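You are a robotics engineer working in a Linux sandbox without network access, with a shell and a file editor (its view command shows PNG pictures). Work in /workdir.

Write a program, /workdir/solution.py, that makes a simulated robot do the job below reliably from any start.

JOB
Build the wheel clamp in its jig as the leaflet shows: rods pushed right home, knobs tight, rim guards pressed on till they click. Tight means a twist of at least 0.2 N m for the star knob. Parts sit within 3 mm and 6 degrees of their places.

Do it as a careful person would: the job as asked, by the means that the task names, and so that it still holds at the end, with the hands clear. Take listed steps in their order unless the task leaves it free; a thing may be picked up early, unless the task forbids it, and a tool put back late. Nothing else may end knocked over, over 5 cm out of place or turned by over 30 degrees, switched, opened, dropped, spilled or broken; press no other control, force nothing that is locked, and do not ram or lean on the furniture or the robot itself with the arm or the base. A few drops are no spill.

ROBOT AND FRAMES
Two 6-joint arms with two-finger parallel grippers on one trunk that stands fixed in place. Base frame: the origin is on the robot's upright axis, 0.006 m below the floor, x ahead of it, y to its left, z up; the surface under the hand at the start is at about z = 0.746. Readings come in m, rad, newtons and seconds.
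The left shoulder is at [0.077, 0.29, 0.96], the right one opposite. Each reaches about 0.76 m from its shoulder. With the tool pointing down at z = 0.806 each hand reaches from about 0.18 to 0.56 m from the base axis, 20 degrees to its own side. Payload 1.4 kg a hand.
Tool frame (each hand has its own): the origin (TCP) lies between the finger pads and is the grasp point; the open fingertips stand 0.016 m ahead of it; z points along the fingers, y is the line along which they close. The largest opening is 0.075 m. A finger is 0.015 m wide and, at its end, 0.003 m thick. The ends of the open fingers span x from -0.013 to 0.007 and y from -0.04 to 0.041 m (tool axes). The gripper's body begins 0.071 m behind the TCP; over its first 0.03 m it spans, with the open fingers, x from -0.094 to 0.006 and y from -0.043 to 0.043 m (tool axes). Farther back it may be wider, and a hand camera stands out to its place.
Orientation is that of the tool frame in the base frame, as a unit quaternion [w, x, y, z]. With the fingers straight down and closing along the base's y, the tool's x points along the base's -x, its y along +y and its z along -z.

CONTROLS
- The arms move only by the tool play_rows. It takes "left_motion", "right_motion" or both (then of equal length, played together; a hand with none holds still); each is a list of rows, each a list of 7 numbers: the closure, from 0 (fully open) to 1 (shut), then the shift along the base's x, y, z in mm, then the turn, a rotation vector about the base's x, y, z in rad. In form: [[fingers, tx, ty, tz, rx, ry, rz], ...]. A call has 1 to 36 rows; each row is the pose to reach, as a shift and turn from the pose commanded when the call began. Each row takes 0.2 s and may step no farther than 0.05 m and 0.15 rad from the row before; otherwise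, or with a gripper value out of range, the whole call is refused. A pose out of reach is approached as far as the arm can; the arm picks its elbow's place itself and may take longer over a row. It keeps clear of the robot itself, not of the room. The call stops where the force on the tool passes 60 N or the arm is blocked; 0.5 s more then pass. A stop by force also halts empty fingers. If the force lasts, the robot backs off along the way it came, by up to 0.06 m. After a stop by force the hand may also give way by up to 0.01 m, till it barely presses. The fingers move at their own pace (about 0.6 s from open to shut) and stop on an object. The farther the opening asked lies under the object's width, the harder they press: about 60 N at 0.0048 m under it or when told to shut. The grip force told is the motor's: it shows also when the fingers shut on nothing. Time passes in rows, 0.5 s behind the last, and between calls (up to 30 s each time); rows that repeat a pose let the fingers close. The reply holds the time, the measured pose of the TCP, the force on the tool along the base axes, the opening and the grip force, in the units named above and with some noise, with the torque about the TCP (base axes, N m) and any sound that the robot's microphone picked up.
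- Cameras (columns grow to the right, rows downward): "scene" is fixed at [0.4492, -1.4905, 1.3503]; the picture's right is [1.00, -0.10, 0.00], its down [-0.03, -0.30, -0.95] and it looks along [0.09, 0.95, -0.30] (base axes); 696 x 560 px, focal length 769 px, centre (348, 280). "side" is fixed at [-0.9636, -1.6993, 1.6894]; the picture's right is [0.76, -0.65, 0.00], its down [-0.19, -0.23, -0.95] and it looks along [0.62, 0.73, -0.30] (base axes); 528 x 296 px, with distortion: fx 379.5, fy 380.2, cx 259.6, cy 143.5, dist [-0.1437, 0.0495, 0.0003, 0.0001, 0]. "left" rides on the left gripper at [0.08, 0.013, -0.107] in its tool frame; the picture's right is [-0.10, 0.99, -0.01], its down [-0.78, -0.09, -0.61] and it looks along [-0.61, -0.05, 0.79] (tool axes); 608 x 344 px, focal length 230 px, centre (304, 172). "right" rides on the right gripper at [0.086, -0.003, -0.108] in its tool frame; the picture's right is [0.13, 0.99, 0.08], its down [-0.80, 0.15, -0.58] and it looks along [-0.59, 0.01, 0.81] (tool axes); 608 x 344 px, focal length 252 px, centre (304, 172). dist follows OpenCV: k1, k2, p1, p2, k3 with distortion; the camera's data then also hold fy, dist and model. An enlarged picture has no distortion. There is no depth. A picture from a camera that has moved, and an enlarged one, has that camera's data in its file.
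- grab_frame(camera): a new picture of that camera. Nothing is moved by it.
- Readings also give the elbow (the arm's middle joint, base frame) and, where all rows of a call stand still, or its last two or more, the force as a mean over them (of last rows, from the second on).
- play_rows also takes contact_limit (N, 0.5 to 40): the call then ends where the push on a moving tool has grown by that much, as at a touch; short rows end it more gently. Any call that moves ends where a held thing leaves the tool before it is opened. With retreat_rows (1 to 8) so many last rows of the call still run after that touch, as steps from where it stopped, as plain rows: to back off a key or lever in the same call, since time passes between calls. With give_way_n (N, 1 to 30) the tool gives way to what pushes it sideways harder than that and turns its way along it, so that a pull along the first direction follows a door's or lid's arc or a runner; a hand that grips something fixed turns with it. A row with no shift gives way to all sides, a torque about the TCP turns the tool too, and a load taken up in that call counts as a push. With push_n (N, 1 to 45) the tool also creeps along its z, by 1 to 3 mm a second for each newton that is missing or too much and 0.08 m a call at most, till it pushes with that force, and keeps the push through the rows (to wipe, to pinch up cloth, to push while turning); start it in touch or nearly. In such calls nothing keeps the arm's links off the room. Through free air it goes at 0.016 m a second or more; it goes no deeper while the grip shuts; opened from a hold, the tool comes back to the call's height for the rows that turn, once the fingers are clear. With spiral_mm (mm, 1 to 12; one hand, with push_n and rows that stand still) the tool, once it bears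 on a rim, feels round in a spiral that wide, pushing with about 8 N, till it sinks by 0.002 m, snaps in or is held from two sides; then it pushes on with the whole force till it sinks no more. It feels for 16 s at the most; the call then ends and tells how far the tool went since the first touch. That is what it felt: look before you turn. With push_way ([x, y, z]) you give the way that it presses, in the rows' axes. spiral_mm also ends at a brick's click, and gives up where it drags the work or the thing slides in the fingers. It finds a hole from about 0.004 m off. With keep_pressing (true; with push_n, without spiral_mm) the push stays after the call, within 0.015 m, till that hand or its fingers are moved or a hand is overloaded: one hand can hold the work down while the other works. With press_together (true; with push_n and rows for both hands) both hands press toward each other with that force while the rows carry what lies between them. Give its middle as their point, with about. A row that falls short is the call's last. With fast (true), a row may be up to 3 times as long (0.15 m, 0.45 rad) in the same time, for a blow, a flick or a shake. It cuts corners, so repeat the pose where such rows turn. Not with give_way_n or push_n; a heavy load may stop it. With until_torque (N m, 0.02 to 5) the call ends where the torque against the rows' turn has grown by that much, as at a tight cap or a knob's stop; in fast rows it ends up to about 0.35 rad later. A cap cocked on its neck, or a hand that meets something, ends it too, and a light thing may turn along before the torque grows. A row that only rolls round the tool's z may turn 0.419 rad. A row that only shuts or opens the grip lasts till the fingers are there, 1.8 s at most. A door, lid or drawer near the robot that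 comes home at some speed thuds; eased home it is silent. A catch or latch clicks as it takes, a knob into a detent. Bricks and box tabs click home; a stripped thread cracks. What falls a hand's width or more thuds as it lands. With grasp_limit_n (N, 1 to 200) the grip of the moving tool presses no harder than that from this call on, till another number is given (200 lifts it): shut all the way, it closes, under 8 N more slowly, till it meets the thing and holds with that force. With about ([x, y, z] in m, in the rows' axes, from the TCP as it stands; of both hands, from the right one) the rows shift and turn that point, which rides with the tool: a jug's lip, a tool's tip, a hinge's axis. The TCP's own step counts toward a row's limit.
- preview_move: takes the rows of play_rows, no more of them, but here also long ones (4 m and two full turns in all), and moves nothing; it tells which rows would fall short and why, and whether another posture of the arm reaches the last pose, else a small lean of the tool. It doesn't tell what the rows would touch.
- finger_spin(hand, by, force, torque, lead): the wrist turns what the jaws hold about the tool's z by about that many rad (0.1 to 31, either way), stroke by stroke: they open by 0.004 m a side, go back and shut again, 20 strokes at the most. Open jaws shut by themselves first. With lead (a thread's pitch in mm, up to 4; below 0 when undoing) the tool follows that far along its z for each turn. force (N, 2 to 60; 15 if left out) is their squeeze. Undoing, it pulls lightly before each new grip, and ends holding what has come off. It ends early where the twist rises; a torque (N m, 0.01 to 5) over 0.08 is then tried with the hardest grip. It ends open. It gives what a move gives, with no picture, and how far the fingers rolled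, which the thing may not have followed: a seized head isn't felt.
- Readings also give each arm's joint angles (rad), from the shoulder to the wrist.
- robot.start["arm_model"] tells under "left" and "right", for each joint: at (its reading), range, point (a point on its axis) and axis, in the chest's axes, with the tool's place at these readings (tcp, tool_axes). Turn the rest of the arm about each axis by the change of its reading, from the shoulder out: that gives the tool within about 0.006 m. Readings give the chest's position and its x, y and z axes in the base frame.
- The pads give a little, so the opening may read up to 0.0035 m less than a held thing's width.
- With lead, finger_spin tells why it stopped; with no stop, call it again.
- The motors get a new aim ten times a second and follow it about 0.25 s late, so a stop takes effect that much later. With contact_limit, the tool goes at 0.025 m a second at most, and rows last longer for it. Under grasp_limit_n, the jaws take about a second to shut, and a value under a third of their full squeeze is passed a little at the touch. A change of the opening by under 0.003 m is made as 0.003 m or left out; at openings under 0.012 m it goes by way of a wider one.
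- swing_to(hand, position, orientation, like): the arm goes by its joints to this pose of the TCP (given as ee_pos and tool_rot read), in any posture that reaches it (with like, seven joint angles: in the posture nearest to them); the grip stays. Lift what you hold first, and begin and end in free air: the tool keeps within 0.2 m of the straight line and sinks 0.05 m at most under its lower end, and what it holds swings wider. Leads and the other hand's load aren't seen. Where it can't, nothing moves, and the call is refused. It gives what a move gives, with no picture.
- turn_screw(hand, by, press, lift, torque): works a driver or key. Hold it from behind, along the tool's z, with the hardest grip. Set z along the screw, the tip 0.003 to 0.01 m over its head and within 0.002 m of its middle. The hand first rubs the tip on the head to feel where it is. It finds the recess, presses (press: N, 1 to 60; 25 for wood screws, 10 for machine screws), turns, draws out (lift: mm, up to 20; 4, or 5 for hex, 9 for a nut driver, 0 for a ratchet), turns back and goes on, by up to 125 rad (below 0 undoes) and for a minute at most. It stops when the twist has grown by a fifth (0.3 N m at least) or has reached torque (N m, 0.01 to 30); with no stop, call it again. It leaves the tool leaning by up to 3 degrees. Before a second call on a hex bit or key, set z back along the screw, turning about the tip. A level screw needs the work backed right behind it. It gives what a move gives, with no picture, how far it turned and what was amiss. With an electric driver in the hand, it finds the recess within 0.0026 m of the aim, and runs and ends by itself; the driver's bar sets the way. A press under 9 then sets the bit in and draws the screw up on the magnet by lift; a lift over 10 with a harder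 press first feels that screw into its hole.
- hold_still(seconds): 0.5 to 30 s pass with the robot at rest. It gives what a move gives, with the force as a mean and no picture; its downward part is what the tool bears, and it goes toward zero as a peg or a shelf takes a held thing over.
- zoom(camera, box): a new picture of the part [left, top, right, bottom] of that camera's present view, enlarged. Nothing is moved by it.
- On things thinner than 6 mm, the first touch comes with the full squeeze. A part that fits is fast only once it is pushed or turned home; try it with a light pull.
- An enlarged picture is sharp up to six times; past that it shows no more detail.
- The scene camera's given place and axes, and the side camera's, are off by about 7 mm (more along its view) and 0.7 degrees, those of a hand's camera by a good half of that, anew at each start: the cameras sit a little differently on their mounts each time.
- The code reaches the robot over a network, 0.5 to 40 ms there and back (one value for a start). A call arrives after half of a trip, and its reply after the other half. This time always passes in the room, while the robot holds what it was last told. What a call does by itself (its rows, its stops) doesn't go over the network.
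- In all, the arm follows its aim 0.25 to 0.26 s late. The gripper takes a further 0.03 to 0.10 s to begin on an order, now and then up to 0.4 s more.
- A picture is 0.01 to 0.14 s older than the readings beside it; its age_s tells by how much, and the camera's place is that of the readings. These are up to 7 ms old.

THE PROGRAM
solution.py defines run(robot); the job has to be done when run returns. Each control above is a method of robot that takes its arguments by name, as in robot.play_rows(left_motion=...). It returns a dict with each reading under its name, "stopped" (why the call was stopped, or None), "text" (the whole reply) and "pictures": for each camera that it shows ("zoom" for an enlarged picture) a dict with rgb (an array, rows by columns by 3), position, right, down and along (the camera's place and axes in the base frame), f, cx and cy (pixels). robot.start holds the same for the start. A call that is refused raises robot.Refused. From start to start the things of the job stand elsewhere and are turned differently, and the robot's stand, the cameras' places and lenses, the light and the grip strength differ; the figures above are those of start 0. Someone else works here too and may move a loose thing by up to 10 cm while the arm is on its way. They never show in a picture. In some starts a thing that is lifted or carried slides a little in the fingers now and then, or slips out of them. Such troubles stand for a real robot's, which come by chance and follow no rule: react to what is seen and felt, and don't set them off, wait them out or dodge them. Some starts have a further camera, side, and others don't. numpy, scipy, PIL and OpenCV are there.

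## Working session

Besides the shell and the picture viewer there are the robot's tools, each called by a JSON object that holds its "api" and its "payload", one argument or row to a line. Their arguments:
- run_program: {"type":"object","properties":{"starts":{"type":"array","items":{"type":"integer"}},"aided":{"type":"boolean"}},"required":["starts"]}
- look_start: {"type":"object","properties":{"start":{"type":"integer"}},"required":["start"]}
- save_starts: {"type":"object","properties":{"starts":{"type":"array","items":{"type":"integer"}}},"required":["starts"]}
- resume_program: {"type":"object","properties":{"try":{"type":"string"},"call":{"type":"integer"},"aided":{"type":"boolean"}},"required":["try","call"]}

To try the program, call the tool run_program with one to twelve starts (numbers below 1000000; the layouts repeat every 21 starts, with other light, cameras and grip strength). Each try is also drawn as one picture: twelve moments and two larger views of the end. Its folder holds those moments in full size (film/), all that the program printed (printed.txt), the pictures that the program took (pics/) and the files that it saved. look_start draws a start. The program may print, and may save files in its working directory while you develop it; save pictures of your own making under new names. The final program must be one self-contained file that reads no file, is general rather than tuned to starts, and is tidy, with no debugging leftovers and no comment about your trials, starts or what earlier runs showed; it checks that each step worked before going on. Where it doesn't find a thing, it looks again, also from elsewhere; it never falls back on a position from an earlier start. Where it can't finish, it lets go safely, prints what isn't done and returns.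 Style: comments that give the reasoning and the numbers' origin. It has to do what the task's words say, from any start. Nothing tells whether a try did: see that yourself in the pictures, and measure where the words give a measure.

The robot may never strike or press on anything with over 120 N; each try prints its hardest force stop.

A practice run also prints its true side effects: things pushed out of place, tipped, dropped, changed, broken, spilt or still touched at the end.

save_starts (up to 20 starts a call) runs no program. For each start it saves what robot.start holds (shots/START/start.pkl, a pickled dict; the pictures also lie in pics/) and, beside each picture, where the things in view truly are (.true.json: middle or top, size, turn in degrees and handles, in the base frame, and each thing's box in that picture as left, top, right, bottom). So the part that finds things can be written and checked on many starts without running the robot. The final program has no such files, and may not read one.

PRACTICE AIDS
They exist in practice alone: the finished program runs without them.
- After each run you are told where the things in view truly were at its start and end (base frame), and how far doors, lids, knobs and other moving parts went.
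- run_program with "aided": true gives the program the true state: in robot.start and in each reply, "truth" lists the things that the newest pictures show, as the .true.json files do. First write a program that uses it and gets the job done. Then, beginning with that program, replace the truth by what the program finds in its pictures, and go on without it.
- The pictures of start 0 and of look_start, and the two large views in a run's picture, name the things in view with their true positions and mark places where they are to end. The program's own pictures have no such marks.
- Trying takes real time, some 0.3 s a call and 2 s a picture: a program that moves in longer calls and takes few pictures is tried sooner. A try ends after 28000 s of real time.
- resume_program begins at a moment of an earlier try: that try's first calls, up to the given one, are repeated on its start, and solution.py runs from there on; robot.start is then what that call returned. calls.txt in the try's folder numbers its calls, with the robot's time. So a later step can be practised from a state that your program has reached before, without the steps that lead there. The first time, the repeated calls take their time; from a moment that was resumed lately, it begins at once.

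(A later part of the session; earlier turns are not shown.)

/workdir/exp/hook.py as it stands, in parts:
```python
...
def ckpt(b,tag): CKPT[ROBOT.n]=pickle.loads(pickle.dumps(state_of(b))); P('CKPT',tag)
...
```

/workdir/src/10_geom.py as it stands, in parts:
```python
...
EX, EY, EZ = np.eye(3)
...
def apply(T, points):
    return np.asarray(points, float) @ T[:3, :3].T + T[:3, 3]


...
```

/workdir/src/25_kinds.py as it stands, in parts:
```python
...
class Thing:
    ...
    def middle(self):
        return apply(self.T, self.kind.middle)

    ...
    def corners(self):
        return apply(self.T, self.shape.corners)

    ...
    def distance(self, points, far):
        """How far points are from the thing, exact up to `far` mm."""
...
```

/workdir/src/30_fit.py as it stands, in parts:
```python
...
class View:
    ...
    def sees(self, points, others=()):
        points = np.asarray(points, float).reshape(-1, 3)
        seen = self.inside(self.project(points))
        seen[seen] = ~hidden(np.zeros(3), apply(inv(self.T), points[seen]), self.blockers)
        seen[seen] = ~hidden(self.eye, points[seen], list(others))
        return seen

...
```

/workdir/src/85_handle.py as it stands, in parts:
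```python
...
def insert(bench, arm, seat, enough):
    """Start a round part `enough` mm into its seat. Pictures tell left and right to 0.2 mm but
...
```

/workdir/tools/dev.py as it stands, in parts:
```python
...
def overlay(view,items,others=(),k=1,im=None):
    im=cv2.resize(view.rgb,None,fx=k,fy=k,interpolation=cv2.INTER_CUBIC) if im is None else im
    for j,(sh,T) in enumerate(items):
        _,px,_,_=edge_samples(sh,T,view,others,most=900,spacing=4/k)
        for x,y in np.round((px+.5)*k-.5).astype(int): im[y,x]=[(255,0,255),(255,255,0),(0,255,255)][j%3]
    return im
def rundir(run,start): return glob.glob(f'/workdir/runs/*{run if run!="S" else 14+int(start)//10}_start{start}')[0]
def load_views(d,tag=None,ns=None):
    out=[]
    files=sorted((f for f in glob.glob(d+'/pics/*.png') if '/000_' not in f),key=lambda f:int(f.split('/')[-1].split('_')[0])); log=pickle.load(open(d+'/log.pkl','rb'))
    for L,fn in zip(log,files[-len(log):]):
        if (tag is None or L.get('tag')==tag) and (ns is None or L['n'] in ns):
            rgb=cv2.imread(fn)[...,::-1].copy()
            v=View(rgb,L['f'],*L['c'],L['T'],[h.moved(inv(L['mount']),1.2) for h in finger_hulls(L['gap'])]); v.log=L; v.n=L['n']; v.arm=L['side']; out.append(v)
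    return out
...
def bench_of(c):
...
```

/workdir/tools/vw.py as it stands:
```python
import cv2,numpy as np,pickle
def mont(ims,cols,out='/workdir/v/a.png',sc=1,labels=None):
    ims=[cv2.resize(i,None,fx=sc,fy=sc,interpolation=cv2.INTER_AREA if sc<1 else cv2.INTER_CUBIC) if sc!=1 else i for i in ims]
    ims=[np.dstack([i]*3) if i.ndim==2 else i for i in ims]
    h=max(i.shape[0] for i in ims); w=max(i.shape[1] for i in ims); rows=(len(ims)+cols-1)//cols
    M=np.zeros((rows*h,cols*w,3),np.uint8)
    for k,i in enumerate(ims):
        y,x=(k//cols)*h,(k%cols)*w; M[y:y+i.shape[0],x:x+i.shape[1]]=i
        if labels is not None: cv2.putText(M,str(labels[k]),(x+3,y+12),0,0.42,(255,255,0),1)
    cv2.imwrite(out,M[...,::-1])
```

View /workdir/v/a.png

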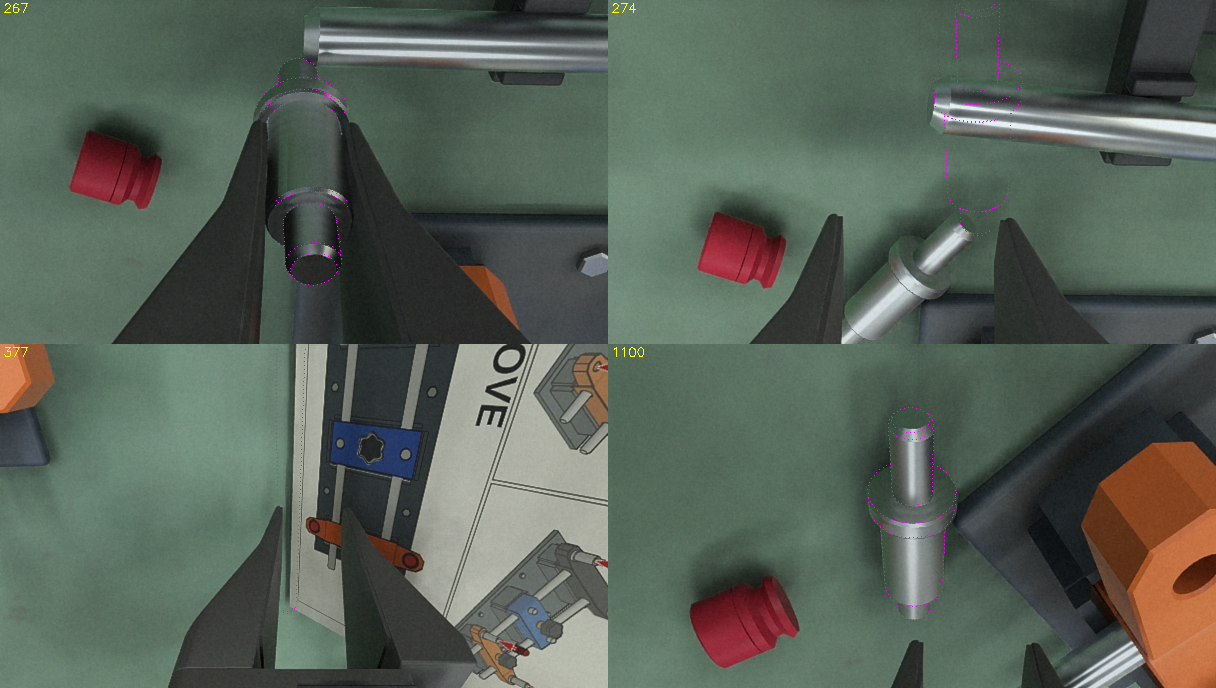

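```bash
cd /workdir && cat src/65_search.py; grep -h "locate guide rod" runs/039*/printed.txt | awk '{print $6,$7}' | sort | tr '\n' ';'
```

```text
# ---------------------------------------------------------------------------------------------
# Finding things. Wide pictures from several places are pooled in a grid of cells over the bench;
# colour there says where to try a shape, and its edges decide whether it is there.
# ---------------------------------------------------------------------------------------------

CELL = 3.0
FARTHEST = 820  # mm from an arm's base: no part of a thing whose middle lies beyond that is in reach
LAYERS = np.arange(2.0, 120, 6)  # heights over the table
RED, WARM, BLUE, DARK, SHINY, PALE, MAT = range(7)
COLOURS = {'sliding bracket': WARM, 'rim guard': RED, 'head carriage': BLUE, 'end bracket': DARK,
           'star knob': DARK, 'holder': DARK, 'rack': DARK, 'guide rod': SHINY, 'clamp claw': SHINY,
           'leaflet': PALE}


def tints(view):
    """Brightness, greenness and warmth, as logarithms: a colour cast only adds to them."""
    r, g, b = cv2.split(np.log(cv2.GaussianBlur(view.rgb, (0, 0), 0.8).astype(np.float32) + 8))
    return np.dstack([g, g - (r + b) / 2, r - b])


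def colour_masks(bench, views):
    """For each view of one camera, which pixels are of which colour. The green mat, which covers
    most of the ground round the jig, and the grey things on it set the scale."""
    ground = apply(bench.jig.T, list(itertools.product(range(-200, 201, 20), range(-600, 501, 20), [0])))
    samples = np.vstack([tints(view)[tuple(view.project(ground[view.sees(ground)]).astype(int).T[::-1])]
                         for view in views])
    grey, green = np.percentile(samples[:, 1], (5, 40))
    mat = np.median(samples[samples[:, 1] >= green], 0)
    for view in views:
        light, greenness, warmth = cv2.split(tints(view) - mat)
        red, warm, blue = warmth / 2 - greenness > 0.9, warmth > 0.7, warmth < -0.6
        plain = ~warm & ~blue
        neutral = plain & ((greenness < -0.5 * max(mat[1] - grey, 0.14)) | (light < -0.8))
        # Polished steel mirrors the mat; it shows only by standing out from what is round it.
        smooth = cv2.GaussianBlur(view.rgb, (0, 0), 0.8)
        around = cv2.medianBlur(smooth, 21)
        shiny = cv2.absdiff(smooth, around).max(2) > 4 + 0.07 * around[..., 1]
        shiny = plain & (cv2.morphologyEx(shiny.astype(np.uint8), cv2.MORPH_CLOSE, np.ones((5, 5))) > 0)
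        masks = np.dstack([red, warm, blue, neutral & (light < 0), shiny, neutral & (light >= 0),
                           (np.abs(warmth) < 0.3) & ~neutral, np.ones_like(warm)]).astype(np.uint8)
        hand = np.zeros(warm.shape, np.uint8)
        for hull in view.blockers:
            cv2.fillConvexPoly(hand, cv2.convexHull(view.project(apply(view.T, hull.points)).astype(np.int32)), 1)
        masks[cv2.dilate(hand, np.ones((9, 9))) > 0] = 0
        yield view, masks


def footprints(kind, rest):
    """Points in a thing that lies as `rest`, points just round it, and the headings worth trying."""
    thing = Thing(kind, rest)
    low, high = thing.corners.min(0) - 12, thing.corners.max(0) + 12
    low[2], high[2] = 1, min(high[2], 75)
    points = np.random.default_rng(0).uniform(low, high, (6000, 3))
    depth = thing.distance(points, 20)
    # A third of them are taken at the far ends, which alone tell where a long thing begins.
    body, halo = (np.vstack([some[:36], some[np.argsort(-np.hypot(*some[:, :2].T))[:36:2]]])
                  for some in (points[depth < -1.5], points[(depth > 6) & (depth < 12)]))
    step = min(5 / np.hypot(*body[:, :2].T).max(), 20 * DEG)
    return body, halo, np.arange(0, kind.period(rest), step)


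def clash(thing, other):
    """Whether a supposed thing lies in a known one, or is likely just the fringe of it."""
    fringe = other.name == 'leaflet' or other.loose and other.name in POCKET_Y or thing.name == other.name == 'guide rod'
    inner = [hull.centre + share * (corner - hull.centre) for hull in thing.shape.hulls
             for corner in hull.points[::len(hull.points) // 8] for share in (0.2, 0.6)]
    depth = other.distance(apply(thing.T, inner), 15)
    return (depth < 0).mean() > 0.2 or fringe and (depth < 14).mean() > 0.5


class Search:
    def __init__(self, bench, views):
        self.bench, self.views = bench, views
        self.origin = np.array([100.0, -800.0])
        grid = np.stack(np.meshgrid(np.arange(310), np.arange(534), [0], indexing='ij'), -1)[:, :, 0]
        self.cells = grid * CELL + [*self.origin, bench.table]
        sums = np.zeros((len(LAYERS), *grid.shape[:2], MAT + 2), np.float32)
        for arm in {view.arm for view in views}:
            for view, masks in colour_masks(bench, [view for view in views if view.arm is arm]):
                nearness = (200 / np.linalg.norm(self.cells - view.eye, axis=2, keepdims=True)) ** 2
                nearness = nearness.astype(np.float32)
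                lens = np.array([[view.f, 0, view.centre[0]], [0, view.f, view.centre[1]], [0, 0, 1]])
                ahead = ((self.cells - view.eye) @ view.T[:3, 2] > 100)[..., None]
                for layer, z in zip(sums, LAYERS):
                    plane = np.array([[0, CELL, 0, 0], [CELL, 0, 0, 0], [*self.origin, bench.table + z, 1]]).T
                    layer += nearness * ahead * cv2.warpPerspective(
                        masks, lens @ inv(view.T)[:3] @ plane, grid.shape[1::-1],
                        flags=cv2.INTER_NEAREST | cv2.WARP_INVERSE_MAP)
        self.shares = sums[..., :-1] / (sums[..., -1:] + 0.05)

    def mat_border(self):
        mat = cv2.erode((self.shares[0, ..., MAT] > 0.7).astype(np.uint8), np.ones((5, 5)))
        _, labels, stats, _ = cv2.connectedComponentsWithStats(mat)
        largest = labels == 1 + np.argmax(stats[1:, cv2.CC_STAT_AREA])
        return ConvexHull(self.cells[largest, :2]).equations

    def index(self, points):
        return np.round((points[..., :2] - self.origin) / CELL).astype(np.int32)

    def supports(self):
        """The height over the table of whatever a loose thing could lie on, for each cell."""
        heights = np.zeros(self.cells.shape[:2], np.float32)
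        hulls = [hull.moved(thing.T) for thing in self.bench.things if not thing.loose
                 for hull in thing.shape.hulls]
        for hull in sorted(hulls, key=lambda hull: hull.points[:, 2].max()):
            cv2.fillConvexPoly(heights, cv2.convexHull(self.index(hull.points)[:, ::-1].copy()),
                               hull.points[:, 2].max() - self.bench.table)
        return heights

    def guesses(self, kind, rest, allowed, count):
        """The poses in which a thing that lies as `rest` is best filled with its colour."""
        shares, supports = self.shares[..., COLOURS[kind.name]].reshape(len(LAYERS), -1), self.supports()
        body, halo, headings = footprints(kind, rest)
        lowest = np.minimum((supports.ravel() + np.median(body[:, 2])) // 6, len(LAYERS) - 3).astype(int)
        possible = allowed.ravel() & (np.take_along_axis(shares, lowest + [[0], [2]], 0).max(0) > 0.4)
        starts = np.flatnonzero(possible)[::3 if len(headings) > 40 else 1]
        best = np.zeros((3, supports.size), np.float32)
        for turn in headings:
            points = apply(spin(2, turn), np.vstack([body, halo]))
            steps = np.round(points[:, :2] / CELL).astype(int) @ [supports.shape[1], 1]
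            cells = starts[possible.take(starts[:, None] + steps[:len(body):5], mode='wrap').mean(1) > 0.75]
            under = (cells[:, None] + steps) % supports.size
            lift = supports.ravel()[under[:, :len(body)]].max(1)
            layers = np.minimum((points[:, 2] + lift[:, None] + 1) // 6, len(LAYERS) - 1).astype(int)
            filled = shares[layers, under]
            score = filled[:, :len(body)].mean(1) - 0.6 * filled[:, len(body):].mean(1) - lift / 300
            better = score > best[0, cells]
            best[:, cells[better]] = score[better], np.full(better.sum(), turn), lift[better]
        scores, found = best[0].reshape(supports.shape), []
        while len(found) < count and scores.max() > 0.1:
            k = int(scores.argmax())
            i, j = divmod(k, scores.shape[1])
            found.append((scores[i, j], at(*self.cells[i, j] + best[2, k] * EZ) @ spin(2, best[1, k]) @ rest))
            cv2.circle(scores, (j, i), 3, 0, -1)
        return found

    def fit(self, kind, T):
        middle = apply(T, kind.middle)
        others = self.bench.hulls(near=middle)
        marks = apply(T, kind.shape.corners[::len(kind.shape.corners) // 8])
        views = sorted(self.views, key=lambda v: -v.sees(marks).mean() * v.f / norm(v.eye - middle))[:4]
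        return refine(kind.shape, T, views, spread((8, 8, 2), np.array([2, 2, 15]) * DEG), others, most=200)

    def find(self, kind, rests, near=None):
        """Poses where a thing of this kind may be that is not yet known, the likeliest first."""
        # The mat's found border lies some 6 mm inside the true one.
        allowed = self.bench.on_mat(self.cells) > np.abs(kind.shape.bounds).max() / 8 - 12
        if kind.part:
            allowed &= np.any([np.linalg.norm((self.cells - arm.base[:3, 3])[..., :2], axis=2) < FARTHEST
                               for arm in self.bench.arms], 0)
        if near is not None:
            allowed &= np.linalg.norm(self.cells[..., :2] - near[:2], axis=2) < 170
        guesses = sorted((guess for rest in rests for guess in self.guesses(kind, rest, allowed, 120)),
                         key=lambda guess: -guess[0])
        offered, fits = [], []
        for batch, least in ((guesses[:16], 1.0), (guesses[16:150], 0.7)):
            for filled, T in batch:
                fit = self.fit(kind, T)
                fits.append((1.5 * fit.score + 0.75 * filled, Thing(kind, fit.T)))
            for merit, thing in sorted(fits, key=lambda fit: -fit[0]):
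                if merit > least and not any(clash(thing, other) for other in self.bench.things + offered):
                    offered.append(thing)
                    thing.merit = merit  #D
                    yield thing
0.00 0;0.00 0;0.00 0;0.00 0;0.00 0;0.00 1;0.01 0;0.02 0;0.02 0;0.02 0;0.06 0;0.07 0;0.08 0;0.10 0;0.11 0;0.19 0;0.23 0;0.23 0;0.25 0;0.29 0;0.29 0;0.30 0;0.33 1;0.35 1;0.35 2;0.37 0;0.38 0;0.38 1;0.38 1;0.38 1;0.38 1;0.39 0;0.39 0;0.39 2;0.40 1;0.40 1;0.40 1;0.43 0;0.43 1;0.43 1;0.44 0;0.44 0;0.44 2;0.45 0;0.46 2;0.46 2;0.47 0;0.47 0;0.47 1;0.47 1;0.47 1;0.47 2;0.47 2;0.47 2;0.48 0;0.48 1;0.48 1;0.48 1;0.49 0;0.49 0;0.49 0;0.49 0;0.49 1;0.49 2;0.50 0;0.51 1;0.52 0;0.52 0;0.52 1;0.52 1;0.52 2;0.53 0;0.54 0;0.57 0;0.57 1;0.58 1;0.58 2;0.58 2;0.59 0;0.59 0;0.59 0;0.59 1;0.59 1;0.59 2;0.59 2;0.59 2;0.60 0;0.60 1;0.60 1;0.60 2;0.61 0;0.61 2;0.61 2;0.62 1;0.62 1;0.62 1;0.63 0;0.63 1;0.63 2;0.64 2;0.65 0;0.65 0;0.65 1;0.65 1;0.65 1;0.65 2;0.66 0;0.66 0;0.66 0;0.66 1;0.67 0;0.67 0;0.67 0;0.67 2;0.68 0;0.68 0;0.68 0;0.68 1;0.69 1;0.69 1;0.70 1;0.71 0;0.71 0;0.71 0;0.71 1;0.71 1;0.72 1;0.72 2;0.73 0;0.73 2;0.73 2;0.74 1;0.74 2;0.74 2;0.74 2;0.75 0;0.75 0;0.75 2;0.75 2;0.76 0;0.78 2;0.81 1;0.81 1;0.81 2;0.82 0;0.82 2;0.82 2;0.84 0;0.85 1;0.85 2;0.86 0;0.87 0;0.87 2;0.88 0;0.96 2;0.97 2;
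```

```bash
cd /workdir && cat tools/ins; grep -n "def leaflet_shape" -A14 src/20_shapes.py; cat > /tmp/a.py <<'E'
import sys; sys.path.insert(0,'/workdir/tools')
from dev import *
C=pickle.load(open(rundir('039',12)+'/ckpt.pkl','rb')); b=bench_of(C[min(C)])
L=[t for t in b.things if t.name=='leaflet'][0]; print(L.T[:3],L.corners[:4])
for t in b.things:
    if t.name in('guide rod','rack'): print(t.name,t.middle,t.T[:3,2],L.distance(apply(t.T,np.linspace(-150,150,7)[:,None]*EZ),50))
V=load_views(rundir('039',12),ns=range(0,104)); print([(v.n,round(v.f)) for v in V])
V=[v for v in V if v.f<300 and v.sees(L.middle[None])[0]][-6::3]
mont([overlay(v,[(L.shape,L.T)]) for v in V],2,labels=[v.n for v in V])
E
python3 /tmp/a.py
```

```text
#!/usr/bin/env python3
# ins RUN [all]: insertion attempts: across/along at drop or miss
import sys,glob,re
for d in sorted(glob.glob(f'/workdir/runs/{sys.argv[1]}_start*'),key=lambda d:int(d.split('start')[1])):
    cur=None; out=[]
    for l in open(d+'/printed.txt'):
        m=re.match(r'\[(\d+) \d+s\] move (\w+ \w+) \[.*\] (\w+) \S+ \d+ (\d+) to ([a-z].*)',l)
        if m: cur=[f"{d.split('start')[1]} {m[1]} {m[3][0]} t{m[4]} "+''.join(w[0] for w in m[5].split() if w not in('of','the','on')),[[]]]; out.append(cur)
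        m=re.search(r'@ (\S+) (\S+) (\S+)',l)
        if m: cur[1][-1].append([float(x) for x in m.groups()])
        if 'MISSED' in l and cur: cur[1].append([])
    for name,tr in out:
        if len(tr)>1 or sys.argv[2:] and tr[0]:
            print(name,' | '.join(' '.join('%.1f,%.1f,%.0f'%tuple(p) for p in (t if len(t)<4 else [t[0],t[len(t)//2],t[-1]])) for t in tr))
61:def leaflet_shape():
62-    """An A3 sheet in the plane x = 0, with some of its stand behind it."""
63-    shape = Shape()
64-    sheet = np.array([(0, -211, 0), (0, 211, 0), (0, 211, 300), (0, -211, 300)], float)
65-    shape.mark(sheet, -EX)
66-    shape.hulls.append(Hull([sheet, sheet + 20 * EX]))
67-    return shape
68-
69-
70-def bracket_shape(name):
71-    shape, half = Shape(), HALF_WIDTH[name]
72-    shape.block(53.55, half, 0, BRACKET_TOP)
73-    for side in (-1, 1):
74-        bore = at(side * BORE_X, 0, BORE_Z) @ spin(0, -90 * DEG)
75-        shape.mark(apply(bore, circle(7.0, -half)), -EY)
[[  0.86  -0.18   0.48 645.37]
 [  0.18   0.98   0.06  30.05]
 [ -0.49   0.03   0.87 726.39]] [[ 683.81 -177.29  719.16]
 [ 606.92  237.4   733.63]
 [ 752.11  255.18  995.55]
 [ 829.   -159.51  981.08]]
rack [282.28  39.68 738.55] [0. 0. 1.] [385.48 368.96 358.71 355.25 358.79 369.12 385.7 ]
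guide rod [259.82  38.09 749.07] [ 0.11 -0.99  0.  ] [366.86 370.34 374.24 378.15 382.06 385.98 389.91]
guide rod [640.85 -23.4  735.91] [ 0.13 -0.99  0.  ] [ 8.22 11.44 14.66 17.88 21.1  24.32 27.54]
[(3, 417), (5, 260), (6, 417), (8, 568), (10, 651), (12, 480), (14, 563), (16, 541), (18, 389), (20, 408), (22, 439), (24, 411), (26, 235), (27, 411), (29, 429), (31, 394), (33, 462), (35, 474), (37, 368), (39, 494), (41, 611), (43, 447), (47, 260), (49, 260), (51, 260), (53, 260), (55, 260), (57, 260), (59, 260), (61, 260), (63, 260), (65, 260), (67, 260), (69, 260), (71, 260), (74, 235), (76, 235), (78, 235), (80, 235), (82, 235), (84, 235), (86, 235), (88, 235), (90, 235), (92, 235), (94, 235), (96, 235), (98, 235), (100, 422), (102, 537)]
```

View /workdir/v/a.png

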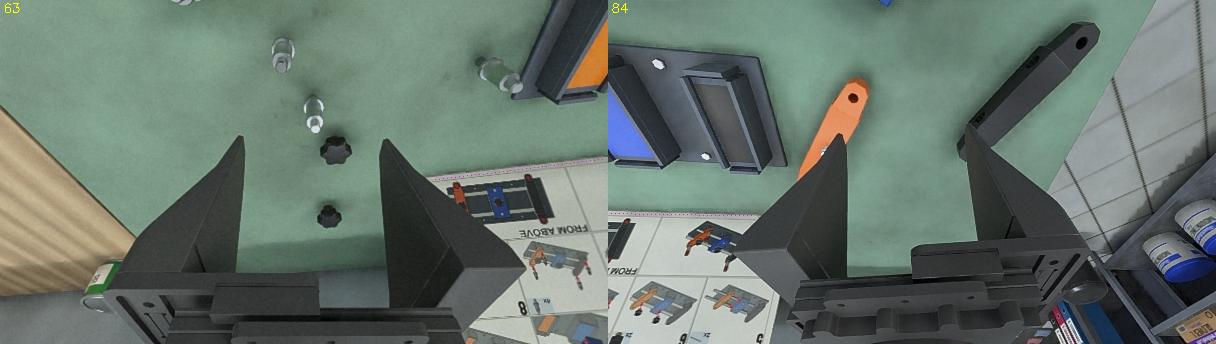

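```bash
cd /workdir && tools/lg 039 13 355 412 "move|DRAG|drag|lower|TROU|locate" | cut -c1-140 | tail -32; tools/lg 039 10 320 350 "move|DRAG|drag|lower"; tools/lg 039 14 360 390 "move|DRAG|drag|lower"; tools/show 039 13 369,370,375,376,377,378,399,400,404,405,406,409 2 0.8
```

```text
[359] move guide rod [210. 56. 747.] right 6.4 20 20 to [195. 19. 747.]
[361] locate guide rod 0.70 1 [-1.84 7.16 0.04 0. 0. 0.43] dz 0.0 [-4.6 6. -0.9]
[363] locate guide rod 0.72 2 [1.09 -7.68 4.13 0. -0. -0.01] dz 4.2 [-3.5 -1.7 3.2]
[368] locate guide rod 0.66 0 [1.08 0.04 -0.4 0. -0. -0. ] dz -0.4 [-3.8 0.5 -1.3]
[370] locate guide rod 0.67 0 [0.34 0.01 -0.14 0. -0. -0. ] dz -0.5 [-3.5 0.6 -1.5]
[371] DRAG [-15.31 -36.96 0. ]
[371] lower above 4.5 behind 2.5 [1.2 1.9 4.3] [0.44 -0.25]
[372] lower above 4.0 behind 5.0 [-0.3 -0.7 5.8] [0.04 -0.05]
[374] dragged 15.4 [3.5 8.2 12.1]
[376] lower above 3.0 behind 1.6 [3.2 8.7 13.1] [9.45 28.81]
[379] locate guide rod 0.44 0 [-3.55 -0.13 0.37 0. -0. -0.43] dz -0.2 [-1.3 -30.5 -1.1]
[379] move guide rod [191. 20. 747.] right 8.4 41 41 to [206. 57. 747.]
[381] locate guide rod 0.49 0 [0.08 0. -0. 0. 0. 0.11] dz -0.0 [-1.2 -30.6 -0.9]
[383] locate guide rod 0.43 1 [-2.01 29.82 -2.32 -0. -0. 0.13] dz -2.3 [-3.2 -0.8 -3.3]
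[385] locate guide rod 0.46 2 [3.44 -0.63 5.39 -0. 0. -0.79] dz 5.4 [0.3 -1.4 4.5]
[385] locate guide rod 0.44 2 [-0.26 1.13 -0.09 0. -0. 0.06] dz -0.1 [-3.4 0.3 -1. ]
[385] move guide rod [192. 50. 747.] right 8.2 41 41 to [208. 13. 747.]
[387] locate guide rod 0.39 0 [-2.06 -0.06 0.08 -0. 0. 0.48] dz 0.1 [-1.8 -1.5 -0.9]
[389] locate guide rod 0.40 1 [-1.19 0.48 -2.35 -0. -0. 0.14] dz -2.3 [-3. -1. -3.2]
[390] TROUBLE out of the right arm's reach
[392] move guide rod [189. 50. 747.] right 8.8 36 36 to [204. 13. 747.]
[394] locate guide rod 0.40 1 [-3.75 2.68 0.14 -0. -0. -0.41] dz 0.1 [-6.7 1.7 -0.8]
[396] locate guide rod 0.46 2 [3.13 -2.58 3.79 -0. -0. 0.46] dz 3.9 [-3.6 -0.9 3. ]
[399] locate guide rod 0.38 1 [-1.6 1.46 0.92 0. -0. 0.21] dz 0.9 [-5.2 0.6 -0. ]
[401] locate guide rod 0.38 1 [-0.21 0.65 0.12 0. 0. 0.11] dz 1.0 [-5.4 1.2 0.1]
[401] DRAG [15.31 -36.96 0. ]
[401] lower above 6.4 behind 0.9 [0.2 -0.9 2.2] [-0.39 -0.76]
[402] lower above 5.7 behind 4.8 [3.2 -3.4 14.3] [-0.07 -0.25]
[404] dragged 16.1 [0.3 3.6 0.8]
[406] lower above 3.0 behind 5.6 [-0.5 3. 6.2] [-4.08 8.6 ]
[409] locate guide rod 0.07 0 [0. 0. 0. -0. 0. 0.] dz 1.0 [9.9 -34.8 0.1]
[409] TROUBLE a guide rod did not follow the fingers
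[324] move guide rod [345. -31. 746.] right 0.6 10 10 to [345. 9. 746.]
[334] DRAG [0. 40. 0.]
[334] lower above 1.1 behind 1.2 [-0.1 -0.5 0.6] [0.48 -0.41]
[335] lower above -1.1 behind 0.5 [0. -0.2 0.4] [0.09 -0.88]
[337] dragged 15.6 [-1.8 -5.2 2.7]
[339] lower above 3.0 behind 0.4 [3.8 -1.8 4.9] [3.29 -11.28]
[340] lower above 2.5 behind 2.9 [2.3 -2.7 5.8] [3.39 -11.58]
[341] lower above 2.4 behind 4.4 [4. 0.2 10.5] [3.39 -11.78]
[344] move clamp claw [419. -244. 771.] right 3.4 0 0 to [280. -130. 740.]
[361] move guide rod [234. 4. 741.] left 4.1 20 20 to [234. -36. 741.]
[374] DRAG [-0. -40. 0.]
[374] lower above 5.5 behind 1.6 [-1.8 2.1 0.5] [-0.07 1.72]
[375] lower above 3.3 behind 3.4 [-1.5 3.9 5.1] [0.04 1.21]
[376] lower above 2.9 behind 5.1 [0.6 -0.3 6.9] [0.24 1.41]
[378] dragged 15.5 [-1.6 5.2 3.7]
[380] lower above 3.0 behind 7.2 [-0.2 1.2 3.5] [-4.66 13.41]
[383] move guide rod [235. -39. 741.] left 4.1 20 20 to [235. 1. 741.]
[389] move guide rod [236. 0. 741.] left 7.7 50 ROUGH
```

View /workdir/v/a.png

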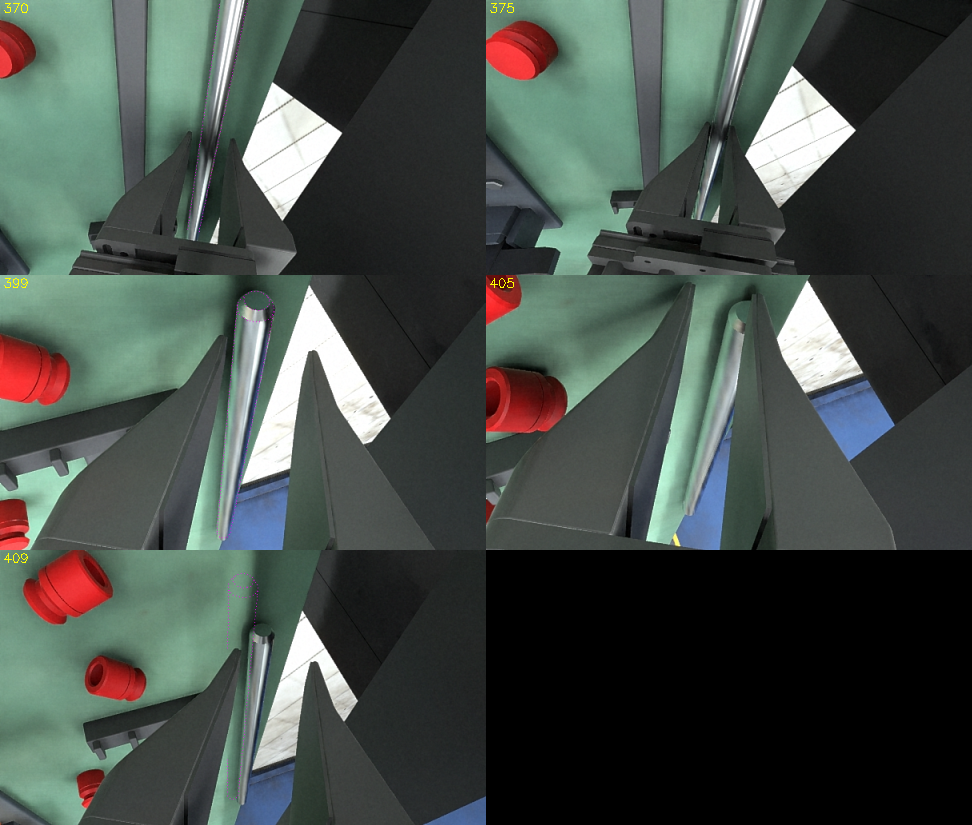

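```bash
cd /workdir && tools/lg 039 18 690 840 "move|TROU|locate" | cut -c1-140 | awk 'NR<9 || NR>24' | head -40; tools/lg 039 18 1190 1207 | tail -8; tools/ins 039 | cut -c1-420 | grep -v "^11 1[1-7]"
```

```text
[765] move star knob [332. 206. 751.] left 11.0 18 48 to [310. 370. 736.]
[767] locate star knob 0.45 284 [-1.66 -5.54 -10.66 -0.56 3.81 -0.37] dz -12.1 [-174.8 -10.2 -73.3]
[767] move star knob [330. 201. 752.] left 20.0 7 65 to star knob of the sliding bracket
[769] locate star knob 0.41 338 [-1.73 12.25 -11.75 0.23 -1.69 -0.15] dz -11.1 [-176.7 2. -72.5]
[769] move star knob [328. 213. 752.] left 11.6 14 48 to [310. 370. 736.]
[771] locate star knob 0.50 333 [-0.8 14.6 -9.1 -0.03 2.15 0.44] dz -9.8 [-177.3 16.7 -71. ]
[771] move star knob [328. 228. 752.] left 20.1 7 65 to star knob of the sliding bracket
[773] locate star knob 0.43 328 [-0.08 3.24 -13.37 0.22 -1.46 -0.02] dz -12.8 [-177.5 19.9 -74.2]
[789] TROUBLE no star knob could be brought
[791] move star knob [328. 224. 752.] left 20.6 9 65 to star knob of the sliding bracket
[793] locate star knob 0.43 335 [-1.93 8.11 -12.28 0.3 -1.58 -0.26] dz -11.7 [-178.5 20.8 -72.9]
[793] move star knob [326. 232. 752.] left 11.4 21 48 to [310. 370. 736.]
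[795] locate star knob 0.44 294 [1.54 -5.68 -9.41 -0.4 2.09 0.35] dz -10.2 [-176.9 15.3 -71.1]
[795] move star knob [328. 226. 752.] left 20.8 9 65 to star knob of the sliding bracket
[797] locate star knob 0.44 335 [-2.69 14.1 -11.34 0.26 -2.15 -0.52] dz -10.6 [-179.7 29.2 -71.7]
[797] move star knob [325. 240. 752.] left 12.3 22 48 to [310. 370. 736.]
[799] locate star knob 0.34 281 [2.85 -13.64 -8.57 -0.29 2.14 0.48] dz -9.3 [-176.7 15.7 -70.3]
[799] move star knob [328. 227. 752.] left 20.8 9 65 to star knob of the sliding bracket
[801] locate star knob 0.42 335 [-2.99 15.73 -10.64 0.35 -2.02 -0.39] dz -9.9 [-179.8 31.3 -71.1]
[801] move star knob [325. 242. 752.] left 12.4 22 48 to [310. 370. 736.]
[803] locate star knob 0.39 287 [0.81 2.93 -9.97 -0.41 1.97 0.39] dz -10.7 [-178.9 34.4 -71.6]
[803] move star knob [326. 245. 752.] left 21.2 9 65 to star knob of the sliding bracket
[805] locate star knob 0.44 334 [-1.77 11.7 -12.71 0.28 -2.16 -0.36] dz -11.9 [-180.8 46. -73.1]
[805] move star knob [324. 257. 752.] left 0.8 28 28 to [310. 216. 747.]
[807] locate star knob 0.48 279 [2. 8.78 2.31 -0.85 17.8 -0.08] dz -3.2 [-178.1 54.8 -63.4]
[807] move star knob [327. 266. 753.] left 1.3 26 26 to [284. 236. 753.]
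[809] locate star knob 0.30 164 [-1.02 10.92 -12.31 -0.96 12.19 0.12] dz -17.5 [-179.5 65.7 -75.6]
[809] TROUBLE a star knob is gone from its place
[819] locate star knob 0.15 257 [24.9 12.3 -20.77 1.39 4.15 83.63] dz -10.3 [-50.4 -53.2 -70.4]
[821] locate star knob 0.48 307 [16.38 2.2 -7.33 -1.96 -2.35 -0.99] dz 3.9 [-178.2 75.3 -55.8]
[823] locate star knob 0.50 212 [-20.45 -5.89 -15. 18.42 -8.11 -88.01] dz -8.8 [-182.3 56.2 -70.3]
[826] locate star knob 0.27 338 [-3.16 -12.85 -9.76 0.44 -18.12 -1.07] dz -5.9 [-191.1 49.7 -67.1]
[828] locate star knob 0.43 347 [-8.97 -3.18 -7.61 5.92 1.97 108.72] dz -1.3 [-155.9 -97.2 -63.7]
[830] locate star knob 0.49 334 [6.55 -2.1 -12.68 0.67 -10.62 0.83] dz -11.5 [-151.4 -100.2 -72.7]
[833] locate star knob 0.49 334 [-4.91 -4.69 15.18 -3.46 43.3 0.23] dz 2.4 [-162.4 -102. -56.6]
[833] move star knob [342. 109. 754.] left 1.4 43 43 to [291. 123. 755.]
[837] locate star knob 0.19 195 [-4.86 -12.42 -21.26 0.54 2.41 -11.46] dz -22.3 [-23.7 214.7 -24.9]
[837] TROUBLE a star knob is gone from its place
[1199] locate star knob 0.40 388 [-23.38 -20.06 3.88 12.39 16.03 88.91] dz -0.2 [-23.1 -147.1 3. ]
[1199] move rim guard [348. -242. 753.] right 21.5 22 50 to [490. -180. 736.]
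[1201] locate rim guard 0.60 366 [-0.05 0.48 2.47 0. -0. -0.27] dz 2.5 [-2.1 -3.3 4.4]
[1203] TROUBLE the right hand has met something
Stopped: the right hand has met something. Not done: star knob of the sliding bracket, far claw of the end bracket, far claw of th
[1207] end; cpu 158
8 1156 r t5 rgncsb 0.2,-1.3,-1 0.4,-0.9,-2 -0.1,-1.8,-2 | 0.0,-1.5,-1 -0.8,1.2,-3 0.4,-0.8,-12
10 828 r t25 nceb 0.6,-0.9,-1 1.6,2.1,-0 2.1,6.1,-1 | 0.3,-1.6,-1 -0.1,-0.9,-3 -1.1,-2.2,-12
10 882 r t0 ncsb -0.8,-2.0,-0 -0.3,-2.1,-1 -1.1,-1.8,-1 | 0.2,-1.9,-0 0.5,-2.4,-2 -0.4,-2.1,-0 | 0.1,-3.3,-0 0.4,-3.4,-1 0.6,-3.0,-0 | 0.8,0.4,-2 0.5,1.1,-5 0.2,0.5,-7
10 963 l t25 rgfceb -1.4,-0.7,-2 -1.1,2.3,-3 -0.9,2.0,-3 | -0.7,-1.4,-1 -1.0,1.0,-3 -0.7,0.4,-4 | -0.0,-3.4,-2 -0.3,-0.8,-3 0.2,-0.7,-3 | -0.2,-1.6,-2 -2.2,1.6,-4 -1.7,1.2,-4 | -0.6,-1.9,-0 -0.7,1.6,-3 -0.4,1.9,-3 | 1.1,-3.7,-2 1.5,-1.2,-3 1.9,-1.6,-3 | 0.1,0.9,-1 -0.5,2.8,-5 0.6,2.2,-13
11 526 r t30 skhc -0.8,-0.3,0 -1.5,3.4,-2 -3.2,2.0,-4 | 0.9,-2.1,-1 0.4,0.9,-3 0.8,-0.7,-10
12 570 r t10 skhc -1.7,-2.8,-0 -2.1,-3.2,-1 -1.7,-1.9,-2 | -1.0,-2.2,-1 -0.7,-2.4,-2 -0.9,-1.7,-3 | -0.1,-2.6,-0 -0.6,-3.5,-1 -0.4,-3.1,-1 | 0.3,0.7,-2 0.3,0.9,-4 -0.9,2.3,-10
14 709 r t0 sksb 0.7,-1.4,0 -0.1,1.3,-4 -0.8,2.7,-4 | 0.6,-1.0,-1 -0.1,0.6,-4 -0.7,2.6,-4 | 1.0,-4.6,0 | 0.1,-0.7,-1 0.5,0.1,-3 0.3,0.7,-4 | 0.3,-2.1,-1 0.1,0.7,-3 -0.5,2.2,-4 | 1.1,-4.3,1 | 0.2,0.5,0 -0.0,-0.3,-1 -0.8,0.0,-4 | 
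14 1214 l t15 rgfceb 0.1,-0.7,-1 0.4,1.9,-2 1.6,-1.5,-0 | 0.7,-1.4,-1 1.1,0.5,-1 2.3,-1.9,-1 | -0.6,-4.3,-1 | -1.1,-1.5,-0 -1.3,0.7,-5 2.6,-1.5,-10
14 1326 r t15 rgfcsb 0.3,-2.7,-0 0.7,-0.7,-2 -2.3,-3.1,-1 | -0.2,0.0,-1 -0.3,1.6,-5 -2.0,-0.9,-10
14 1447 r t5 rgncsb 0.3,-1.9,-1 1.0,-1.8,-2 -0.9,-2.4,-1 | -0.3,-2.4,-1 -0.3,0.0,-4 -1.0,-1.1,-9
```

```bash
cd /workdir; tools/show 039 18 767,771,1199,1201 2; tools/lg 039 18 60 260 "star knob"; tools/lg 039 18 840 1199 "star knob" | head -30 | cut -c1-120; cat /tmp/r0.txt | cut -c1-260
```

```text
[140] locate star knob 0.70 304 [0.24 -1.72 1.77 -0.42 1.31 0.08] dz 1.3 [1.6 -4.5 3. ]
[209] locate star knob 0.46 326 [-1.64 -0.13 3.64 -0.75 8.93 1.09] dz 2.9 [-37.8 326.8 -3.5]
[983] locate star knob 0.17 344 [-37.66 10.51 10.33 -41.17 33.53 166.82] dz 0.0 [172.6 582.3 -39.7]
[985] locate star knob 0.25 336 [-0.9 -19.41 21.96 -2.71 -2.74 -176.77] dz 0.0 [153.3 578.5 -17.7]
[988] locate star knob 0.35 349 [-24.44 30.49 -1.19 24.02 -38.3 129.09] dz 0.0 [139.7 586.6 -27.6]
[990] locate star knob 0.20 296 [17.21 12.44 -8.87 48.83 65.5 12.55] dz 0.0 [213.3 588.7 -54.3]
[992] locate star knob 0.16 306 [0.51 24.31 11.18 -32.91 -30.82 -13.01] dz 0.0 [207.9 621.7 -48.6]
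[992] TROUBLE a star knob was not found
[1128] TROUBLE a star knob was not found
[1199] locate star knob 0.40 388 [-23.38 -20.06 3.88 12.39 16.03 88.91] dz -0.2 [-23.1 -147.1 3. ]
100 ok 108s/815s 
101 ok 73s/957s brL26+[669. 564.] !hit end bracket -4@make_room>grasp>settle>shift !hidden sliding bracket 0.00@make_room>grasp>locate !hit end bracket -4@make_room>grasp>set_gap !hit end bracket -4@make_room>shift !T<no camera can get near enough>
102 ok 99s/856s brL3764~[658. 163.] !hidden end bracket 0.41@grasp>locate
103 FAIL 66s/643s !T<no guide rod could be brought>
104 ok 118s/846s 
105 FAIL 9s/391s !T<no camera can get near enough>
106 ok 78s/1082s 
107 ok 122s/970s 
108 ok 110s/803s !host hidden 0.2@set_bracket>offer
109 ok 74s/887s 
110 ok 81s/842s !hit jig -0@make_room>drag>lower>shift !hit jig -1@make_room>drag>lower>shift !hit guide rod -3@make_room>drag>set_gap !hit guide rod -3@make_room>drag>lower>shift !hit guide rod -3@make_room>drag>let_go>set_gap !hit guide rod -3@make_room>drag
111 ok 73s/855s 
112 ok 33s/975s 
Traceback (most recent call last):
  File "/workdir/tools/sim.py", line 98, in <module>
    for seat in b.seats: OUT.append('|'); persist(3,build_in,b,seat)
                                          ~~~~~~~^^^^^^^^^^^^^^^^^^^
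  File "/workdir/src/95_run.py", line 67, in persist
    return step(bench, *arguments)
  File "/workdir/src/95_run.py", line 52, in build_in
    find_lost(bench)
    ~~~~~~~~~^^^^^^^
  File "/workdir/src/95_run.py", line 35, in find_lost
    restock(bench)
    ~~~~~~~^^^^^^^
  File "/workdir/src/70_survey.py", line 130, in restock
    seek(bench, bench.kinds[name])
    ~~~~^^^^^^^^^^^^^^^^^^^^^^^^^^
  File "/workdir/tools/sim.py", line 50, in seek_
    if not inspect(b,t): warn('not inspected')
           ~~~~~~~^^^^^
  File "/workdir/src/70_survey.py", line 91, in inspect
    if thing.name == 'end bracket' and not right_way_round(bench, thing.T, view):
                                           ~~~~~~~~~~~~~~~^^^^^^^^^^^^^^^^^^^^^^
  File "/workdir/src/68_locate.py", line 55, in right_way_round
    return (brightness(circle(3) + BORE_X * EX) > 1.25 * brightness(circle(3) + 12 * EX)) == (face > 0)
            ~~~~~~~~~~^^^^^^^^^^^^^^^^^^^^^^^^^
  File "/workdir/src/68_locate.py", line 52, in brightness
    return view.rgb[y, x].mean() + 8
           ~~~~~~~~^^^^^^
IndexError: index 879 is out of bounds for axis 1 with size 608
113 FAIL 7s/62s !T<line 52, in brightness
    return view.rgb[y, x].mean() + 8
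           ~~~~~~~~^^^^^^
IndexError: index 879 is out of bounds for axis 1 with size 608
>
114 ok 19s/765s 
115 ok 88s/921s 
116 ok 64s/777s !hit sliding bracket -1@finish_rod>shove_rod>make_room>put_down>lower>shift !hit sliding bracket -4@finish_rod>shove_rod>make_room>put_down>lower>shift
117 ok 51s/833s !hit guide rod -0@drag>set_gap !hit guide rod -1@drag>lower>shift
118 ok 82s/782s 
119 FAIL 51s/1320s !T<no guide rod could be brought>
120 ok 67s/850s !hidden star knob 0.45@grasp>locate !hidden star knob 0.35@grasp>locate !hidden star knob 0.31@grasp>locate
121 FAIL 11s/539s !T<a star knob lies where no grip serves>
122 ok 107s/964s 
123 ok 22s/869s 
124 ok 47s/781s 
125 ok 73s/867s 
126 ok 110s/942s 
127 ok 50s/838s 
128 ok 120s/854s 
129 FAIL 4s/108s !T<a sliding bracket lies where no grip serves>
130 ok 43s/730s 
131 ok 96s/846s !hit guide rod -2@make_room>grasp>settle>shift
132 ok 55s/773s !hidden rim guard 0.00@grasp>locate
133 ok 92s/775s !hit rack -1@drag>set_gap !hit guide rod -4@drag>set_gap !hit rack -2@drag>lower>shift !hit guide rod -4@drag>lower>shift !hit rack -2@drag>let_go>set_gap !hit rack -1@drag>let_go>shift
134 ok 114s/1039s 
135 ok 44s/834s 
136 ok 43s/814s 
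137 ok 75s/803s !hit guide rod -1@drag>lower>shift
138 ok 101s/828s !host hidden 0.2@set_bracket>offer
139 ok 100s/896s 
```

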